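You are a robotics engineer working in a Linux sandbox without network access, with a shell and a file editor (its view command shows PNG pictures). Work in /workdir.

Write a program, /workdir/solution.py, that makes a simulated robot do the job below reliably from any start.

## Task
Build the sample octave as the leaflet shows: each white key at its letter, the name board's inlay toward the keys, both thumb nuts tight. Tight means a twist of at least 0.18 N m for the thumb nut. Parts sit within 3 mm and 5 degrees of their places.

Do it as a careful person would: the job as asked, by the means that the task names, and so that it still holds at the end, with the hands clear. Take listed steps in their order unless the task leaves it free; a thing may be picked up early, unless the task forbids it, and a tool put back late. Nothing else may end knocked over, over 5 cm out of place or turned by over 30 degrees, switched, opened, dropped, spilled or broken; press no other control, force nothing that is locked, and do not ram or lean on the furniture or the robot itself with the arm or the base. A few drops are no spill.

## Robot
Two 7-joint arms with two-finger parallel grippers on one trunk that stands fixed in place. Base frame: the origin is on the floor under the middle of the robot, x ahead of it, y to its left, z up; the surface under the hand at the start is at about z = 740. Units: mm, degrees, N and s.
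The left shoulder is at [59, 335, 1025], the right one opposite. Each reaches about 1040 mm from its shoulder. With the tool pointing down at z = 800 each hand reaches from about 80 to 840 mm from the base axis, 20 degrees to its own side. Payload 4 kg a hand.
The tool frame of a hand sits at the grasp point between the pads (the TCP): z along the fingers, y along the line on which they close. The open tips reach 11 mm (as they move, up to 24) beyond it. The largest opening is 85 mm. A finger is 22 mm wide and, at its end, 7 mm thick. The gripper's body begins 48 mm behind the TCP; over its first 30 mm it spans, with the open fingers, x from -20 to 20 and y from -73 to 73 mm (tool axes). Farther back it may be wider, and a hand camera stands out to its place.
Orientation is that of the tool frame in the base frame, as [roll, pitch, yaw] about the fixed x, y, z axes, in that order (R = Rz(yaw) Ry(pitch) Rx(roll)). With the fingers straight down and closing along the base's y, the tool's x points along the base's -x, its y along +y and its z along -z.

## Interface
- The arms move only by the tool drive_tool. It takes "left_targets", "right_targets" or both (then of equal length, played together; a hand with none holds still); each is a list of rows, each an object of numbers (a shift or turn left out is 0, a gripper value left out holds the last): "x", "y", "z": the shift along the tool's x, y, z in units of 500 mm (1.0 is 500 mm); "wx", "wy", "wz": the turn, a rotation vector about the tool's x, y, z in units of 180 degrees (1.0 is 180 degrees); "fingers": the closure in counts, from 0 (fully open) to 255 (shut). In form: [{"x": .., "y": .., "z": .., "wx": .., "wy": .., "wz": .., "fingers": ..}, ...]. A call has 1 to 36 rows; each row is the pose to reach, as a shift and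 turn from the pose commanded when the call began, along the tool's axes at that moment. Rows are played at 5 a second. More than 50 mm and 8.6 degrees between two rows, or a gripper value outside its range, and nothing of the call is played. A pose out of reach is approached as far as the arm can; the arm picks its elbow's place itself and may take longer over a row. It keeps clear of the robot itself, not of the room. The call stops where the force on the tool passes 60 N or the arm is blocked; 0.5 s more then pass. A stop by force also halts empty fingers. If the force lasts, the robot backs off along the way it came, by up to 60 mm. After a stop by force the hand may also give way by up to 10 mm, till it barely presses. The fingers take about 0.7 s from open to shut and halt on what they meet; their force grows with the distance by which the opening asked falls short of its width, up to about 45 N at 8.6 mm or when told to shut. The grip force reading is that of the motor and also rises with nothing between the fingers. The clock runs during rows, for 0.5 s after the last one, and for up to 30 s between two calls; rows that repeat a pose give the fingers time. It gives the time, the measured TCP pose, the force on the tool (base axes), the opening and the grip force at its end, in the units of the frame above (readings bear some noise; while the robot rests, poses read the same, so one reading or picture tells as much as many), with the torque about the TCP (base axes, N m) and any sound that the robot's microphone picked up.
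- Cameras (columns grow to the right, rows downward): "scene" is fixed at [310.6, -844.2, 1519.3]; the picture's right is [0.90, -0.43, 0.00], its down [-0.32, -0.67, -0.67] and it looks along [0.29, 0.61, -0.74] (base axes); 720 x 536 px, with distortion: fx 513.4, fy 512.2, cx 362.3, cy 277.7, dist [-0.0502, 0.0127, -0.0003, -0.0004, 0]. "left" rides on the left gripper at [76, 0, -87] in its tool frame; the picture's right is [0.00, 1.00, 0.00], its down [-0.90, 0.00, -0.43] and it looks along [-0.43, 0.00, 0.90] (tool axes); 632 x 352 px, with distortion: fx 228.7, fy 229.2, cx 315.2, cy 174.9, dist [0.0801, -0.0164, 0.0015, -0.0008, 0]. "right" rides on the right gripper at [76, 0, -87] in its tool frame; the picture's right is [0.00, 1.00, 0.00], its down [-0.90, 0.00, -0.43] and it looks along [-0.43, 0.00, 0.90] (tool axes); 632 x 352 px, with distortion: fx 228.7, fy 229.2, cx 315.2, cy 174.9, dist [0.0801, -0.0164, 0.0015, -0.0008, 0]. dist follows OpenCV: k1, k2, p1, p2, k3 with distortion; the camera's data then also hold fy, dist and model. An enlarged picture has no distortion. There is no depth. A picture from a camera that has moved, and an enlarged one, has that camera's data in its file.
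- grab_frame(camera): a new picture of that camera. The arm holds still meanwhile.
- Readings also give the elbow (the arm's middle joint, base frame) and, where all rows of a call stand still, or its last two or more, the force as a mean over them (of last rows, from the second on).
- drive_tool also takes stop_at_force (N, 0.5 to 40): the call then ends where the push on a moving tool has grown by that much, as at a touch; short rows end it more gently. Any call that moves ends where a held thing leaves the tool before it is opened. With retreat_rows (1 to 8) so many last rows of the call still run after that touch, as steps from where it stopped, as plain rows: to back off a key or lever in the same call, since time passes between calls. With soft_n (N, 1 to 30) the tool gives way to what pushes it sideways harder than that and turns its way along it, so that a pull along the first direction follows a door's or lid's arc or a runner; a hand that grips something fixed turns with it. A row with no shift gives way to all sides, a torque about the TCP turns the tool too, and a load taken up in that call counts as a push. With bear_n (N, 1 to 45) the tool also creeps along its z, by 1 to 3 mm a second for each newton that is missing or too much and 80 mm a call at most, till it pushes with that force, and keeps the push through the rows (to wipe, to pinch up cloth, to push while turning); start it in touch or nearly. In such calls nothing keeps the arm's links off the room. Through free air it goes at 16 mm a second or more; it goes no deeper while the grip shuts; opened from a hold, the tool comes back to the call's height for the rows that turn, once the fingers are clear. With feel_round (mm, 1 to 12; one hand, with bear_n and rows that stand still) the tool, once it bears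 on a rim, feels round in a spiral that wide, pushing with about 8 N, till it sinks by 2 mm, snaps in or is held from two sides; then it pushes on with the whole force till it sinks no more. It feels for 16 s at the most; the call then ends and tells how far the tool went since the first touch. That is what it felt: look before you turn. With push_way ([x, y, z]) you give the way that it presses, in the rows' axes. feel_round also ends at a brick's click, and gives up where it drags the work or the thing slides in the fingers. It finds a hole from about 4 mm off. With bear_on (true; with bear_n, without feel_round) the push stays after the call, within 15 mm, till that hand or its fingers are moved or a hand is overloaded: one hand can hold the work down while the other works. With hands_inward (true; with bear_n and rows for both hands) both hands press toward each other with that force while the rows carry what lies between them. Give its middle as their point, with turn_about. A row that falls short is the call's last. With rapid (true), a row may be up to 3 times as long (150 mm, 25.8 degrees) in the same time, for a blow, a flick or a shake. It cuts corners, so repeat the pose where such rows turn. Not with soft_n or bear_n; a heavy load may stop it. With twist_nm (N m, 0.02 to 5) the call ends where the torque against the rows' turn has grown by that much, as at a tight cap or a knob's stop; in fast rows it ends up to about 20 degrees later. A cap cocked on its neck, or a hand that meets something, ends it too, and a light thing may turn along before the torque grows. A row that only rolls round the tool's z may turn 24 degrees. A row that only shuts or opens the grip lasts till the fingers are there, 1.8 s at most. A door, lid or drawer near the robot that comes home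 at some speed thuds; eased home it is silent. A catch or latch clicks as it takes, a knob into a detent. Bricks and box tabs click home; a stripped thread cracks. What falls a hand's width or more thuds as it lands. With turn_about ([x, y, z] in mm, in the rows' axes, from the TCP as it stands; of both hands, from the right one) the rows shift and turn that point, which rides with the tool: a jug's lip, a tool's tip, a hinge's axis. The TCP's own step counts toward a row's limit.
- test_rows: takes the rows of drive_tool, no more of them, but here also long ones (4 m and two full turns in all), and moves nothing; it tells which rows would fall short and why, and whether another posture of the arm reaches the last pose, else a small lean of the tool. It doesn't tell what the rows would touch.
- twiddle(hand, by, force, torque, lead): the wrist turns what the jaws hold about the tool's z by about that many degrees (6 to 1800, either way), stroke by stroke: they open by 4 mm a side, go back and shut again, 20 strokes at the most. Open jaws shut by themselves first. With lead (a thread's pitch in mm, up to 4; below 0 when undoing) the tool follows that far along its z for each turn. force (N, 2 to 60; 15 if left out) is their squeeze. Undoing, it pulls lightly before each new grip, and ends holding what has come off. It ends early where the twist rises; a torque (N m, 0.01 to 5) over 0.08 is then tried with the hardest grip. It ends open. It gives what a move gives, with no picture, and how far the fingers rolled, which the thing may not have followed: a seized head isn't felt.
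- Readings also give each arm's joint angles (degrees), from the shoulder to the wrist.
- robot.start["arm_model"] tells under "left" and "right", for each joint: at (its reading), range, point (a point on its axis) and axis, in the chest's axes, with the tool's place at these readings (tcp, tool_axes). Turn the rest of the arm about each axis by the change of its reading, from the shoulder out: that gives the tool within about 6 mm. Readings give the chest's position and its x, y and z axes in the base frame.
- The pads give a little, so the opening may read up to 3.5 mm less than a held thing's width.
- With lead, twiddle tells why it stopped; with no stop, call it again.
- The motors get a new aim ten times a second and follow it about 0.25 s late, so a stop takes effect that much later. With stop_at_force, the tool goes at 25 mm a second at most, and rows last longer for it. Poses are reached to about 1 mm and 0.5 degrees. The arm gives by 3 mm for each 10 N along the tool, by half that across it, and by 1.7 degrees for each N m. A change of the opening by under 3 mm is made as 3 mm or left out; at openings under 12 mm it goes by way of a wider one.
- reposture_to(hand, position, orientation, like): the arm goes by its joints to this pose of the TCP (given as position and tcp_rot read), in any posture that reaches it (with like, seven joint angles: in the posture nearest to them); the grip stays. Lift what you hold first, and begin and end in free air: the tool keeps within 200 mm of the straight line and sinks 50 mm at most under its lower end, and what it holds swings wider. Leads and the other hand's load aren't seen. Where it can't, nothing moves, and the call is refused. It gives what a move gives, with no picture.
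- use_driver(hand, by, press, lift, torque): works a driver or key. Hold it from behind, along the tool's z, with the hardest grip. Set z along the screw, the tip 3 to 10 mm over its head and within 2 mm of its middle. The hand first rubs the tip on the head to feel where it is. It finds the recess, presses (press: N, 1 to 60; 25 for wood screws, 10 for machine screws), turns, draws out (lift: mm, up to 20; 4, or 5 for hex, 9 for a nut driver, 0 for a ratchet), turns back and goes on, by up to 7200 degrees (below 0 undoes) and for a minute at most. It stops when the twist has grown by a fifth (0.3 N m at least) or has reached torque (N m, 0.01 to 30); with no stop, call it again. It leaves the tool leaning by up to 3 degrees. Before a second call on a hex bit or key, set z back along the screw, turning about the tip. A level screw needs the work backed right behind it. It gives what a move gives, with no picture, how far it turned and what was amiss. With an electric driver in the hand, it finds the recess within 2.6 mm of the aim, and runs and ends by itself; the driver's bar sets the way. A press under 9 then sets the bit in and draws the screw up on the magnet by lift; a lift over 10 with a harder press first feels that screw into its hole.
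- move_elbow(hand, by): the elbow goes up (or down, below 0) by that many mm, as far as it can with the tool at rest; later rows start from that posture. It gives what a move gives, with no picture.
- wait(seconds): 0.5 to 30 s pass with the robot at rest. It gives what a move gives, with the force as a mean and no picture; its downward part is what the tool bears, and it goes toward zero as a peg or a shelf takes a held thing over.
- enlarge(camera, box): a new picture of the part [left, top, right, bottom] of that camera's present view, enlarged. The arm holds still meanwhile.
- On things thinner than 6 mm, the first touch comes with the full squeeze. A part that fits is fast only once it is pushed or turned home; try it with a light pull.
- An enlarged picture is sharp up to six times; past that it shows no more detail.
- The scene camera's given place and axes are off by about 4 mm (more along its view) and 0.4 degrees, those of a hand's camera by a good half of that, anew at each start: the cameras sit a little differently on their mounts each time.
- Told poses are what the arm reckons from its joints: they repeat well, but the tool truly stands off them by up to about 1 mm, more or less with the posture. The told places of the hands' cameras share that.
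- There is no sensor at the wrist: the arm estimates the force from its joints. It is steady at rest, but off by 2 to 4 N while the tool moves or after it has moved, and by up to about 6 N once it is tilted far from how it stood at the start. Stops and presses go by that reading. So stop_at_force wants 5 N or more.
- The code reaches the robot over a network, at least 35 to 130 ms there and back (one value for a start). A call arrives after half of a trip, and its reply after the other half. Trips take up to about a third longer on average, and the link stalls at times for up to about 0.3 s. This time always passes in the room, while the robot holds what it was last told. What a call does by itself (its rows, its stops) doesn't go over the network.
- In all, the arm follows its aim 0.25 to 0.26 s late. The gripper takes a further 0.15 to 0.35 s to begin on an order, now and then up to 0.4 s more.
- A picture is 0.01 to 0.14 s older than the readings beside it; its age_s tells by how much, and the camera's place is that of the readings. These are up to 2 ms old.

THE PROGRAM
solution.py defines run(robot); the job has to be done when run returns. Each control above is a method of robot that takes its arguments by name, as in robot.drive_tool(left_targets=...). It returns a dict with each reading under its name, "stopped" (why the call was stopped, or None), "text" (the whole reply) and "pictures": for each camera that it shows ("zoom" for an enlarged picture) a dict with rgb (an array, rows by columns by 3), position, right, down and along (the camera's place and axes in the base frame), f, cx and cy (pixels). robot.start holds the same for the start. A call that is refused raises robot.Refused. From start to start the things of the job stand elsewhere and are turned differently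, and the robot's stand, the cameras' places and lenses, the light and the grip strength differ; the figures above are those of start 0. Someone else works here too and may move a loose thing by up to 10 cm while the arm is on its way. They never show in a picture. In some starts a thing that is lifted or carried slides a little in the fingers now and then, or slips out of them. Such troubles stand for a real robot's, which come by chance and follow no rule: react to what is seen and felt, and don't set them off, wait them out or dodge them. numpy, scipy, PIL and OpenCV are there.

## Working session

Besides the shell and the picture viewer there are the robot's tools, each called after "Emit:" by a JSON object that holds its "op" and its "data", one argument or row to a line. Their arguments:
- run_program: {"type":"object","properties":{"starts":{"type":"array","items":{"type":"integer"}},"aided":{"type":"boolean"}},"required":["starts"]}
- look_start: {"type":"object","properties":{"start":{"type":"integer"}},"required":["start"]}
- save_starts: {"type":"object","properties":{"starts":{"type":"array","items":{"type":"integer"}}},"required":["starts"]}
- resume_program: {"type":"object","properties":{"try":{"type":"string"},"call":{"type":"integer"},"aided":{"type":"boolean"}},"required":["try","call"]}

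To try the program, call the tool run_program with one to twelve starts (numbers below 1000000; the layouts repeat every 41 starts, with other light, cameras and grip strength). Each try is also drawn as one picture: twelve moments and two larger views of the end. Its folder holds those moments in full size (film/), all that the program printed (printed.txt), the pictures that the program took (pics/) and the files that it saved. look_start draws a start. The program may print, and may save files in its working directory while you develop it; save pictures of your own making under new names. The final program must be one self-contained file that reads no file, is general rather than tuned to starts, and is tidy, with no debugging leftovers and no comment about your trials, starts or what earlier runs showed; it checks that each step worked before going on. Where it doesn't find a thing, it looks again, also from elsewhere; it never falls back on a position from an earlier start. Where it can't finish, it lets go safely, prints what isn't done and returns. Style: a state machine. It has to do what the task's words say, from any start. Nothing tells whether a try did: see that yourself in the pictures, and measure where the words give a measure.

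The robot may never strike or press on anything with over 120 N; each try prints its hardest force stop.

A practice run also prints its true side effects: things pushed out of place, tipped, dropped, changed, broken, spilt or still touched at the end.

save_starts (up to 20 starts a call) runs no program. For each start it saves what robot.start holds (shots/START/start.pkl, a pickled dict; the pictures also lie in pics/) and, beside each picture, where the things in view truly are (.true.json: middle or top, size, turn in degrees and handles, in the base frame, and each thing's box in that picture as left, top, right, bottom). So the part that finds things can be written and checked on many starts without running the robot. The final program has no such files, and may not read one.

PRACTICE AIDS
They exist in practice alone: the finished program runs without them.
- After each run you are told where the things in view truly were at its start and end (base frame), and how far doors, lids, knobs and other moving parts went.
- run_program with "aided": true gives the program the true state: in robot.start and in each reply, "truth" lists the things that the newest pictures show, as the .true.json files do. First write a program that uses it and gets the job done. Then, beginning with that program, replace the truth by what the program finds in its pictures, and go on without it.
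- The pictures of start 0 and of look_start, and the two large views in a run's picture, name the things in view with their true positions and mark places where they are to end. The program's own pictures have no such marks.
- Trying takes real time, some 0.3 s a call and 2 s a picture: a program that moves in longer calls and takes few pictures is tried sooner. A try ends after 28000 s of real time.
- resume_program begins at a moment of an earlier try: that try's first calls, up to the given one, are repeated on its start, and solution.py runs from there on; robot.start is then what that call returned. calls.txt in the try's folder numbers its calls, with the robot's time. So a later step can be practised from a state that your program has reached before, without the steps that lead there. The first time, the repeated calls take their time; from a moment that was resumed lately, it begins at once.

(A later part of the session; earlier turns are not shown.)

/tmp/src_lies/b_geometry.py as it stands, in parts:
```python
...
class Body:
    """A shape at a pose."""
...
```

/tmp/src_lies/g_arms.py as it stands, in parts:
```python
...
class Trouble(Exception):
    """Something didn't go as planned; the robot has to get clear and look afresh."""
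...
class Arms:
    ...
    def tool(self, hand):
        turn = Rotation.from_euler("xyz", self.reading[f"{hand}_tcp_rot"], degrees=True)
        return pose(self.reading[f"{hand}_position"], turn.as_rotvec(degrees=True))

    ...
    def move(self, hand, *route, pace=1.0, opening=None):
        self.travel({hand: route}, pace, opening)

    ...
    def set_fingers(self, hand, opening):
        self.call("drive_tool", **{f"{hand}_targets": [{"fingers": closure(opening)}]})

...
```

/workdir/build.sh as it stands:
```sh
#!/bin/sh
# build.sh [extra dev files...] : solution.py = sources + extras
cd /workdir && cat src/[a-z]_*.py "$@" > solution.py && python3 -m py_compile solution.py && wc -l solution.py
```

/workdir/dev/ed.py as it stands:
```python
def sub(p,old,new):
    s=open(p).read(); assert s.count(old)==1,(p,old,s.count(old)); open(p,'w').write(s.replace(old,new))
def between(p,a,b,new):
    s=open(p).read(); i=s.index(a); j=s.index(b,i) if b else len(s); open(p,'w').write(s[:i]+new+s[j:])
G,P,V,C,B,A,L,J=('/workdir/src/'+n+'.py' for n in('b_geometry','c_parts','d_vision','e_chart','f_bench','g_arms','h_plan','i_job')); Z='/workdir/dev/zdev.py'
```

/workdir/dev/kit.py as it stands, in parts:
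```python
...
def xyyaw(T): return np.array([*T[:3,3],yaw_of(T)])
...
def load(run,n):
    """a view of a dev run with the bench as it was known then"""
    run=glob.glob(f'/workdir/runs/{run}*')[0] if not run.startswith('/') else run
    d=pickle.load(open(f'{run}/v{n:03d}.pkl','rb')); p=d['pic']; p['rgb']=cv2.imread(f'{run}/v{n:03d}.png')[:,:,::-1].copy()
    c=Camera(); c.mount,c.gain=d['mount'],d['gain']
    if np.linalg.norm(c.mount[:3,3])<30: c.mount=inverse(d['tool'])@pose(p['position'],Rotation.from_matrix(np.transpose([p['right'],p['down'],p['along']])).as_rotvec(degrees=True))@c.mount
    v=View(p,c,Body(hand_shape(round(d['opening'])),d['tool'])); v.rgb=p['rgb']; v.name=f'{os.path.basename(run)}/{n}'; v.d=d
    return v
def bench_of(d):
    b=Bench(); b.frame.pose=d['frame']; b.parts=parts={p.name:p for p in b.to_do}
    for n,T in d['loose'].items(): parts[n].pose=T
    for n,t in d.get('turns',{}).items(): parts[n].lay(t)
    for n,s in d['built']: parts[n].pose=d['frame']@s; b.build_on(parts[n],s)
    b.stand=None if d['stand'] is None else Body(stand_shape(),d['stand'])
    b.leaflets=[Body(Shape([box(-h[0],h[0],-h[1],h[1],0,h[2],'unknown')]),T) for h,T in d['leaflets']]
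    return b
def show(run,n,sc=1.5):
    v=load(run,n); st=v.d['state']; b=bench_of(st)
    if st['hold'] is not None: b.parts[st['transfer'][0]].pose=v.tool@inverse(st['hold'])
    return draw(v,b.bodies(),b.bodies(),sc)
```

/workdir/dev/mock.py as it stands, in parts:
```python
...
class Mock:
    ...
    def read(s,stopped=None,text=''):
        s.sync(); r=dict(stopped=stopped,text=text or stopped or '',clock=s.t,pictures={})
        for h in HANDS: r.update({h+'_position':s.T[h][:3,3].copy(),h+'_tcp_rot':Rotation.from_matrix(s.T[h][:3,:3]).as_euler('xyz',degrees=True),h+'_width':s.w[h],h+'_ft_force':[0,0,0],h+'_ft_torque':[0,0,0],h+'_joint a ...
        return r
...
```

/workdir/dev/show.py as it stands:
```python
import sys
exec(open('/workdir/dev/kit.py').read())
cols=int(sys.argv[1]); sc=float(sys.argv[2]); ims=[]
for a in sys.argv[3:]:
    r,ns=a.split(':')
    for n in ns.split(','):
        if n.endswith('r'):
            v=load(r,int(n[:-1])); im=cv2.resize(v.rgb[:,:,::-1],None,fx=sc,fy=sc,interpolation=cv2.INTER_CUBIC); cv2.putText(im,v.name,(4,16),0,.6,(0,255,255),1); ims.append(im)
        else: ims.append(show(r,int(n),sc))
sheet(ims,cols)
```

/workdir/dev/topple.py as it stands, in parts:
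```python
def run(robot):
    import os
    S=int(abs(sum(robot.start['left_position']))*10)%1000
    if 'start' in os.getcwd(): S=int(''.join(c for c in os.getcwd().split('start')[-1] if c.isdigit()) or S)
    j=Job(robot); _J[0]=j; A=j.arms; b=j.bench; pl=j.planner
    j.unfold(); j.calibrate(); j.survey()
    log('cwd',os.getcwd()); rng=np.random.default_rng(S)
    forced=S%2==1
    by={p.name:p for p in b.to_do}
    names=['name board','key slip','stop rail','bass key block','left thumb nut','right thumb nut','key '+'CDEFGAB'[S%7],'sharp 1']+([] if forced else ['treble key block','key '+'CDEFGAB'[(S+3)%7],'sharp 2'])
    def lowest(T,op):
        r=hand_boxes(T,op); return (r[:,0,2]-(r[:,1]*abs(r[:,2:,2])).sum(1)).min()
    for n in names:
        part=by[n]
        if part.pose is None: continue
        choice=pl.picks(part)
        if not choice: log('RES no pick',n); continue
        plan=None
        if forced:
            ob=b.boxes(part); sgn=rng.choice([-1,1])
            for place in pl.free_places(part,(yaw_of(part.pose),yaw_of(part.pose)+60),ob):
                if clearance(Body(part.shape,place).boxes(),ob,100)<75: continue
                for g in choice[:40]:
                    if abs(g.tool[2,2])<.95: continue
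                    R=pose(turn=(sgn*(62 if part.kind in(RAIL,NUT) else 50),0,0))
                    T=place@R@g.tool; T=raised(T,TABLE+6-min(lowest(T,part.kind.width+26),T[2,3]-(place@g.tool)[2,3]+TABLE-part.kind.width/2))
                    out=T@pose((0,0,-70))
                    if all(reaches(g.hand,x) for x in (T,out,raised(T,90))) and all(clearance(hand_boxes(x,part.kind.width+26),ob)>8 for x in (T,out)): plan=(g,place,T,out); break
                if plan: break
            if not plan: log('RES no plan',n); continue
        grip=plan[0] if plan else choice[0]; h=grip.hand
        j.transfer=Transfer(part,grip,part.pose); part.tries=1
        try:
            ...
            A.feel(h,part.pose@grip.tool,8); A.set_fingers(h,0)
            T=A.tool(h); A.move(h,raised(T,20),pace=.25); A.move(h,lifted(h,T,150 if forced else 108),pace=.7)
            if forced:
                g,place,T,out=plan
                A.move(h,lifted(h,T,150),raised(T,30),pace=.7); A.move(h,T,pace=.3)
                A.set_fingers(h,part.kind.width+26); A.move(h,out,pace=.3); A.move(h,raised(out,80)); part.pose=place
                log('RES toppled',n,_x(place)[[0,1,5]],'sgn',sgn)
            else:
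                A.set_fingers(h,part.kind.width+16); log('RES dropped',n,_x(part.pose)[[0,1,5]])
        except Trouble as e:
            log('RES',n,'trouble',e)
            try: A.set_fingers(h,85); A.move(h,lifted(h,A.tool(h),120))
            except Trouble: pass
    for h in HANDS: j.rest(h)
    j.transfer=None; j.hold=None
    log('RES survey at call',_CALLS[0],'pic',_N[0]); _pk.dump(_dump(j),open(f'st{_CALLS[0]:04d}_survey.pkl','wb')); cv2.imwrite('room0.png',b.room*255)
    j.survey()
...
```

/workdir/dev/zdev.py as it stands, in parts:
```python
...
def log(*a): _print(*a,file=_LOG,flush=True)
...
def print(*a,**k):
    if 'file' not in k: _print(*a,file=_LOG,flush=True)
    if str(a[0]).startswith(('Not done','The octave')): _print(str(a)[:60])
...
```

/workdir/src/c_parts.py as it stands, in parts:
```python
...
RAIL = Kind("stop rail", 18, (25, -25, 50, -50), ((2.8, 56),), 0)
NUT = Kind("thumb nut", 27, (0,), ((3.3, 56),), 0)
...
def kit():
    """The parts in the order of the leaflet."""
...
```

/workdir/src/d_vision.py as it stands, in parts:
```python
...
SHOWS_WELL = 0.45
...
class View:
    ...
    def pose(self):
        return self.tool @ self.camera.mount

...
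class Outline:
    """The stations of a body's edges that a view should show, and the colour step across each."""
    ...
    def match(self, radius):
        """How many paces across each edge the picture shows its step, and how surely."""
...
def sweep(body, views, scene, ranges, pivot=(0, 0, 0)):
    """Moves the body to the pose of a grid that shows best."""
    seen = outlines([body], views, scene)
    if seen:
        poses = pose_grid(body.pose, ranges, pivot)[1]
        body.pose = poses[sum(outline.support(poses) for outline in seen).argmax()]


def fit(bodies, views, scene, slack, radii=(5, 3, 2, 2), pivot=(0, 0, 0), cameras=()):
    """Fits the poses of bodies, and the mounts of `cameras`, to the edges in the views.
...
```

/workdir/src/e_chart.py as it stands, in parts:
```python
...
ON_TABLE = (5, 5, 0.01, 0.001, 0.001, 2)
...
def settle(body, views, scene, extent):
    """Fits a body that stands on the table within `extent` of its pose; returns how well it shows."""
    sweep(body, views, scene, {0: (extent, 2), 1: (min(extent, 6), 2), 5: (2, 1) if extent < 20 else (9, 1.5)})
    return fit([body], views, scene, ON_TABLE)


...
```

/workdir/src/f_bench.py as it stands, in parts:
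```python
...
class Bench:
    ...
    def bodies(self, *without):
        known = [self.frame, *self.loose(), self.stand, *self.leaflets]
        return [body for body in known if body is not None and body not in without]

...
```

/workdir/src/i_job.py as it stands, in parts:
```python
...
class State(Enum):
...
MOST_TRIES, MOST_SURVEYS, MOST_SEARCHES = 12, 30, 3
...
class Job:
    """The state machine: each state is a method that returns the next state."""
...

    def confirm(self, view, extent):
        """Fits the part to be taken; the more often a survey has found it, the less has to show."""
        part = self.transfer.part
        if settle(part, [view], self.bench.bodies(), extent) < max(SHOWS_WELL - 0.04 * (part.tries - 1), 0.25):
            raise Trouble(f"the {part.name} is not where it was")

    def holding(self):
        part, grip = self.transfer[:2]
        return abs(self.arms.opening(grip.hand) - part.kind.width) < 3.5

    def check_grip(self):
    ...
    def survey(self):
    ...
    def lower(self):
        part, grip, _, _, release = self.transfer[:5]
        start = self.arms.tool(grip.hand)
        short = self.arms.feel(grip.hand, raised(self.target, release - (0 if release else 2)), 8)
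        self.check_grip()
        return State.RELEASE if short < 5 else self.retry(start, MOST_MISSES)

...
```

View /workdir/runs/031_start88/film.png

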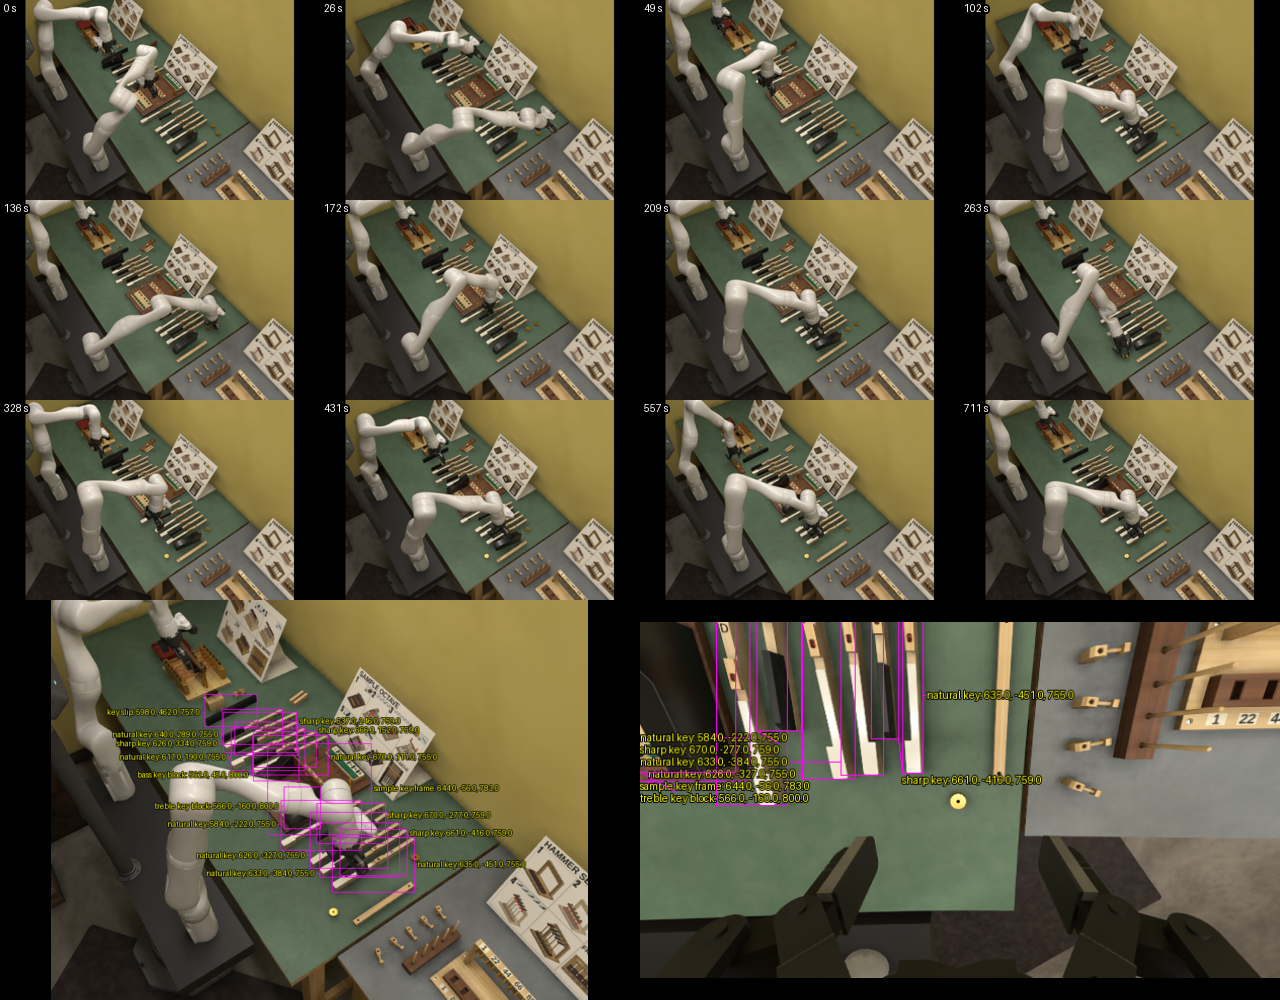

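```bash
cd /workdir; sed -n '/^hand_over/,$p' runs/031_start88/log.txt | cut -c1-260; grep "frame:\[" runs/031_start88/log.txt | sed 's/key [A-G]:[^]]*\]//g; s/sharp [0-9]:[^]]*\]//g'; python3 dev/show.py 3 0.8 031_start88:501,502,506,507,509,598,599,600
```

```text
hand_over call 350 t=572 pic 597
   like v598 1017 q 0.70 slid [-0. -0. -0.]
   feel from [  1.75 -57.23  57.11] [ 0.1  -0.07  0.42] to [-0.05  0.57  0.21] [-0.2   0.07  0.14] F [ 0.5 -0.2  0.2] w 22.4
carry call 358 t=593 pic 598
aim call 359 t=598 pic 598
lower call 363 t=600 pic 600
   feel from [ 0.4 -0.1 12.5] [-0.1 -0.   0.1] to [-0.5 -0.1  0.1] [-0.1 -0.   0.1] F [ 0.4  0.6 -0.7] w 8.0
release call 364 t=602 pic 600
recover call 366 t=605 pic 600
survey call 369 t=613 pic 600
  mounts [array([ 77.57,   1.86, -88.92, -20.05, -19.94,  88.26]), array([ 76.  ,   0.84, -87.6 , -20.03, -20.01,  88.52])] rss 403 cpu 102.4
  frame:[475 -59   1] name board:[379  -1  90] right thumb nut:[ 762 -513   -6] key C:[630 194   1] key D:[ 596 -222   -1] key E:[ 648 -456   -2] sharp 1:[ 676 -276   -3] sharp 2:[ 666 -415    0] key F:[ 645 -378    2] key G:[683 113  -1] key A:[653 288   0] k
choose call 417 t=645 pic 632
== name board right at [379.24  -1.04  89.89] grip [15.   0.  46.2] z [ 0.  0. -1.] flip False cost 0.0 to [633.63 -55.58  91.12] seat 0 cpu 0.6
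approach call 417 t=645 pic 632
   fit v633 2 q 0.89 [ 0.44 -0.09 -0.    0.   -0.    0.05]
grip call 420 t=682 pic 633
   feel from [ 0.75 -0.4  61.5 ] [-0.2  -0.1   0.24] to [-0.25 -0.1   0.1 ] [0.1  0.   0.14] F [ 0.4 -0.2  0. ] w 21.6
   fit v634 2 q 0.85 [-0.66  0.34  0.    0.    0.   -0.16]
   hold [-0.46 -0.02 -0.1  -0.1  -0.   -0.02] w 8.0 J [39.5, 41.7, -11.4, 100.6, 11.9, 38.9, 32.4]
lift call 423 t=687 pic 634
   like v635 251 q 0.71 slid [-0.  0.  0.]
carry call 426 t=690 pic 635
aim call 427 t=693 pic 635
   like v636 251 q 0.52 slid [-0.  0.  0.]
   fit v636 76 q 0.97 [-0.32 -0.79  1.42  0.04  0.02  0.05]
   like v637 251 q 0.57 slid [-0. -0.  0.]
   fit v637 76 q 0.97 [-0.16 -0.16  1.46  0.03  0.07  0.02]
lower call 431 t=696 pic 637
   off 432 right 11 [ 0.66 -0.07  3.52] [-0.47 -0.23  0.  ] F [-1.7, 0.6, 5.4] J [22.3, 55.9, -11.3, 54.0, 10.2, 70.8, 59.1]
   feel from [ 0.36  0.23 48.82] [ 0.13  0.07 -0.2 ] to [ 0.66 -0.07  3.52] [-0.47 -0.23  0.  ] F [-1.7  0.6  5.4] w 8.0
release call 432 t=699 pic 637
   off 434 right 6 [ 0.2 -0.1 -3.5] [ 0.  0. -0.] F [-2.3, 0.5, -2.2] J [22.5, 53.1, -11.7, 48.8, 9.8, 78.7, 59.8]
check call 434 t=703 pic 637
   fit v638 76 q 0.94 [ 0.02  0.25  2.49 -0.01  0.02 -0.03]
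   fit v638 2 q 0.99 [ 0.16  0.    1.16  0.03 -0.51  0.  ]
   shown name board [ 0.17 -0.02  1.59  0.05 -0.5   0.  ]
RES done name board!
finish call 436 t=707 pic 638
Not done: right thumb nut, key C, key D, key E, sharp 1, sharp 2, key F, key G, key A, key B, sharp 3, sharp 4, sharp 5, stop rail, left thumb nut, key slip
  frame:[475 -59   1] right thumb nut:[ 762 -514   -1]             stop rail:[ 570 -585 -180] left thumb nut:[ 420 -519   -3] bass key block:[536 398  -8] treble key block:[ 583 -519  -10] key slip:[597 462   3] name board:[ 892  425 -159]/90
  frame:[475 -59   1] treble key block:[ 583 -519  -10] right thumb nut:[ 762 -514   -2]             stop rail:[ 570 -585 -180] left thumb nut:[ 420 -519   -5] key slip:[ 597  462 -177] name board:[ 893  425 -159]/90
  frame:[475 -59   1] name board:[379  -1  90] right thumb nut:[ 762 -513   -6]             stop rail:[ 570 -585 -180] left thumb nut:[ 420 -519   -5] key slip:[ 597  462 -177]
```

View /tmp/m.png

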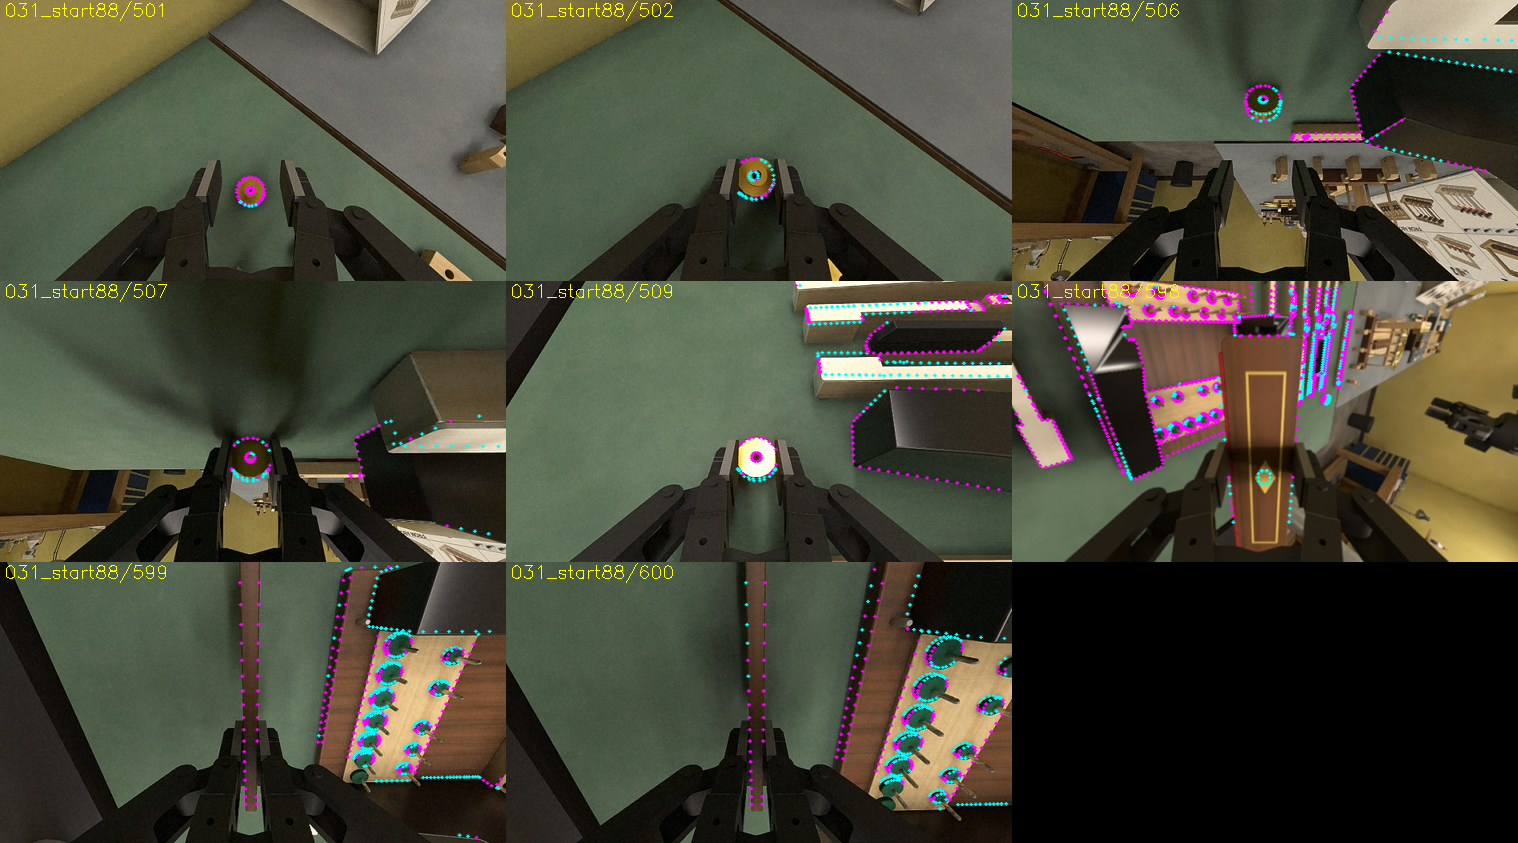

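```bash
cd /workdir; python3 dev/show.py 2 1.2 031_start88:551,584,511,512
```

```text
(no output)
```

View /tmp/m.png

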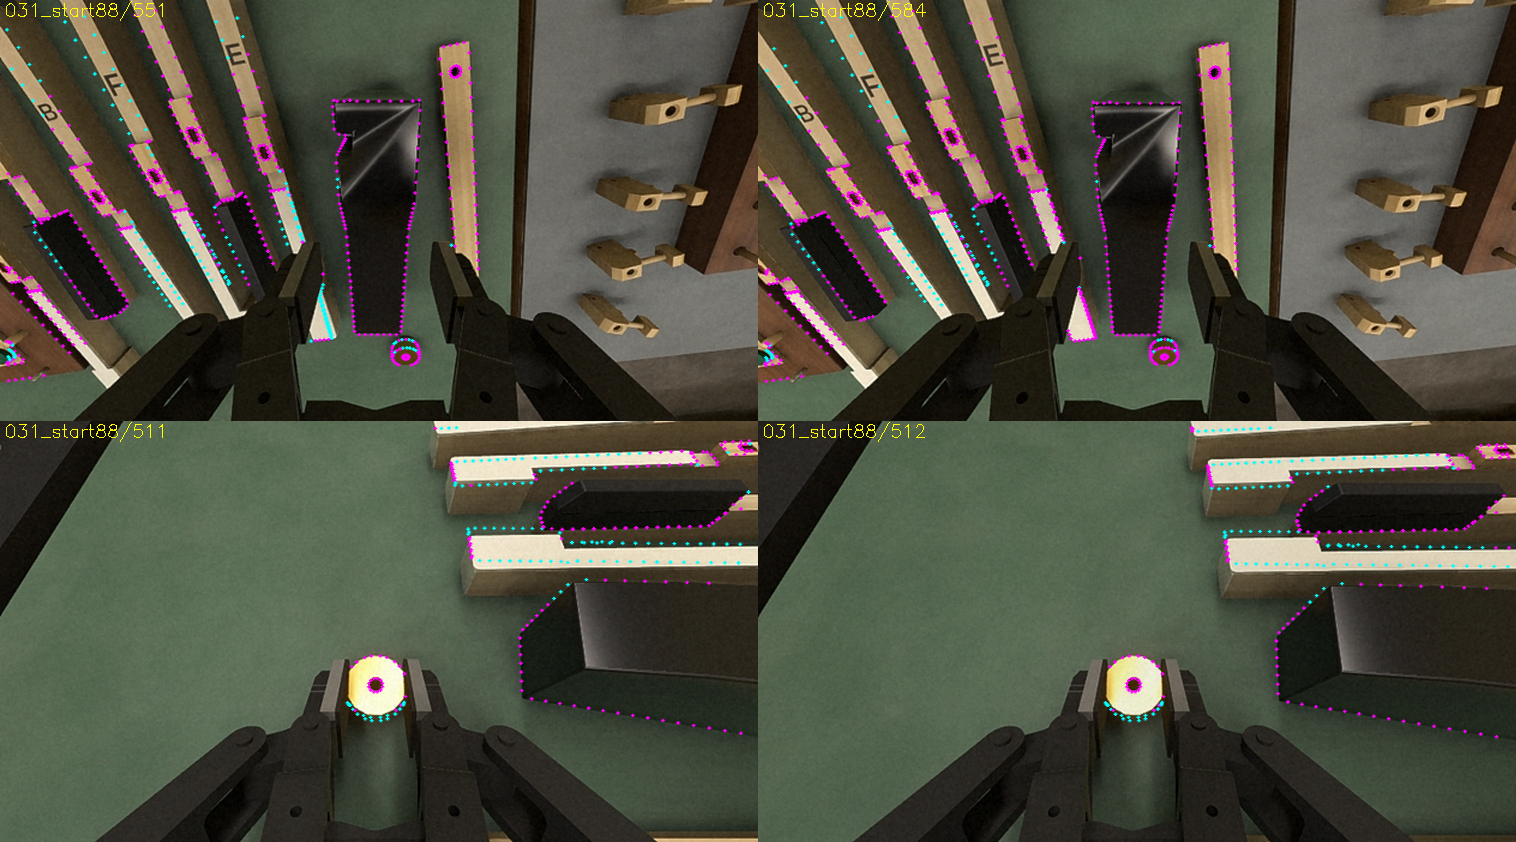

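```bash
cd /workdir; cat > /tmp/q.py <<'EOF'
exec(open('/workdir/dev/kit.py').read())
for n in (551,584):
    v=load('031_start88',n); b=bench_of(v.d['state']); p=b.parts['treble key block']; p0=p.pose
    print(n,xyyaw(p.pose)); sweep(p,[v],b.bodies(),{0:(6,2),1:(6,2),5:(2,1)}); print(' swept',xyyaw(p.pose))
    q=fit([p],[v],b.bodies(),ON_TABLE); print(' q',q,xyyaw(p.pose))
    o=Outline(p,v,b.bodies()); off,sure=o.match(2); st=p.shape.stations[o.index]
    cw=abs(st[:,1,0])<=.7
    print(np.c_[st[cw,0],off[cw],sure[cw]].round(1)[:60].tolist())
EOF
python3 /tmp/q.py
```

```text
551 [ 583.18 -519.11  740.    -10.02]
 swept [ 579.25 -518.41  740.    -10.02]
 q 0.4251098663252233 [ 579.68 -518.7   740.     -9.98]
[[-88.4, 14.8, 50.3, -0.9, 0.0], [-88.4, 9.8, 50.3, -2.2, 0.0], [-88.4, 4.9, 50.3, -2.2, 0.0], [-88.4, 0.0, 50.3, 0.4, 0.0], [-88.4, -4.9, 50.3, -2.2, 0.0], [-88.4, -9.8, 50.3, 0.4, 0.0], [-88.4, -14.8, 50.3, -2.2, 0.0], [88.4, -18.2, 83.3, -0.2, 0.3], [88.4, -15.0, 87.6, -1.3, 1.0], [88.4, -10.4, 87.6, -0.3, 1.0], [88.4, -5.8, 87.6, 0.1, 1.0], [88.4, -1.1, 87.6, 0.2, 1.0], [88.4, 3.5, 87.6, 0.6, 1.0], [88.4, 8.1, 87.6, 0.4, 1.0], [88.4, 11.3, 83.3, 2.1, 1.0], [65.0, 18.2, 46.8, -2.0, 1.0], [65.0, 18.2, 52.9, -2.0, 1.0], [65.0, 18.2, 59.0, -2.1, 1.0], [65.0, 18.2, 65.1, -2.2, 1.0], [65.0, 18.2, 71.2, -2.0, 1.0], [65.0, 18.2, 77.3, -1.5, 1.0], [65.0, 18.2, 83.3, -0.4, 1.0], [88.4, 11.3, 83.3, 2.1, 1.0], [88.4, 13.3, 87.6, 0.4, 1.0], [88.4, 16.2, 87.6, 0.5, 1.0], [88.4, 18.2, 83.3, -0.3, 0.1], [75.0, 16.2, 87.6, 0.8, 0.0]]
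584 [ 583.45 -518.9   740.    -10.21]
 swept [ 583.45 -518.9   740.    -10.21]
 q 0.9784891650720281 [ 583.47 -519.35  740.    -10.12]
[[-88.4, 14.8, 50.3, 0.5, 1.0], [-88.4, 9.8, 50.3, 0.6, 1.0], [-88.4, 4.9, 50.3, 0.6, 1.0], [-88.4, 0.0, 50.3, 0.6, 1.0], [-88.4, -4.9, 50.3, 0.6, 1.0], [-88.4, -9.8, 50.3, 0.6, 1.0], [-88.4, -14.8, 50.3, 0.5, 1.0], [88.4, -18.2, 83.3, -0.7, 1.0], [88.4, -15.0, 87.6, -0.1, 1.0], [88.4, -10.4, 87.6, -0.1, 1.0], [88.4, -5.8, 87.6, -0.1, 1.0], [88.4, -1.1, 87.6, 0.0, 1.0], [88.4, 3.5, 87.6, 0.0, 1.0], [88.4, 8.1, 87.6, 0.1, 1.0], [88.4, 11.3, 83.3, 0.7, 1.0], [65.0, 18.2, 46.8, -0.2, 1.0], [65.0, 18.2, 52.9, 0.0, 1.0], [65.0, 18.2, 59.0, 0.2, 1.0], [65.0, 18.2, 65.1, 0.3, 1.0], [65.0, 18.2, 71.2, 0.1, 1.0], [65.0, 18.2, 77.3, 0.0, 1.0], [65.0, 18.2, 83.3, 0.2, 1.0], [88.4, 11.3, 83.3, 0.7, 1.0], [88.4, 13.3, 87.6, -0.1, 1.0], [88.4, 16.2, 87.6, -0.1, 1.0], [88.4, 18.2, 83.3, 0.9, 1.0], [75.0, 16.2, 87.6, -0.2, 1.0]]
```

```bash
cd /workdir; cat > /tmp/e3.py <<'EOF'
exec(open('/workdir/dev/ed.py').read())
between(J,"    def confirm(","    def holding(",'''    def confirm(self, view, extent):
        """Fits the part to be taken; the more often a survey has found it, the less has to show."""
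        part = self.transfer.part
        trials = [Body(part.shape, part.pose) for _ in range(2)]
        shown = [settle(body, [view], self.bench.bodies(part), reach) for body, reach in zip(trials, (0, extent))]
        if max(shown) < max(SHOWS_WELL - 0.04 * (part.tries - 1), 0.25):
            raise Trouble(f"the {part.name} is not where it was")
        part.pose = trials[np.argmax(shown)].pose

''')
sub(J,"        part, grip, _, _, release = self.transfer[:5]\n        start","        grip, _, seat, release = self.transfer[1:5]\n        start")
sub(J,"return State.RELEASE if short < 5 else self.retry","return State.RELEASE if short < (9 if seat is None else 5) else self.retry")
s=open('/workdir/dev/topple.py').read()
s=s.replace("    def lowest(T,op):","    if S>=90: forced=False; names=['name board','left thumb nut','right thumb nut',['key '+'CDEFGAB'[S%7],'sharp 1','key slip'][S%3]]\n    def lowest(T,op):")
s=s.replace("        plan=None\n","        plan=None\n        if S>=90: forced=n==names[-1]\n")
s=s.replace("(62 if part.kind in(RAIL,NUT) else 50)","(72 if S>=90 else 62 if part.kind in(RAIL,NUT) else 50)")
s=s.replace("                A.set_fingers(h,part.kind.width+16); log","                if S>=90 and part.kind is NUT: A.move(h,A.tool(h)@pose((0,0,0),(0,0,0))@pose(turn=(rng.uniform(-35,35),0,0)))\n                A.set_fingers(h,part.kind.width+16); log")
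s=s.replace("    j.survey()\n    log('RES end","""    b.frame.tries=99; _choose=Job.choose; had=[False]; MOST=[0]
    def choose(self):
        MOST[0]+=1
        fallen=[p for p in b.to_do if p.turn and p.pose is not None and p.tries<7]
        had[0]|=by['name board'].turn!=0
        rest=[by[n] for n in('bass key block','treble key block','name board') if had[0] and S in(86,89) and by[n] in b.to_do and by[n].tries<7 and by[n].pose is not None]
        if not fallen+rest or MOST[0]>16: return State.FINISH
        p=(fallen+rest)[0]; b.to_do.remove(p); b.to_do.insert(0,p)
        r=_choose(self)
        if self.transfer is None: p.tries=7; return State.CHOOSE
        return r
    Job.choose=choose
    global MOST_SEARCHES; MOST_SEARCHES=1
    j.run(State.SURVEY)
    log('RES end""")
open('/workdir/dev/topple2.py','w').write(s)
EOF
python3 /tmp/e3.py && ./build.sh dev/zdev.py dev/topple2.py
```

```text
2072 solution.py
```

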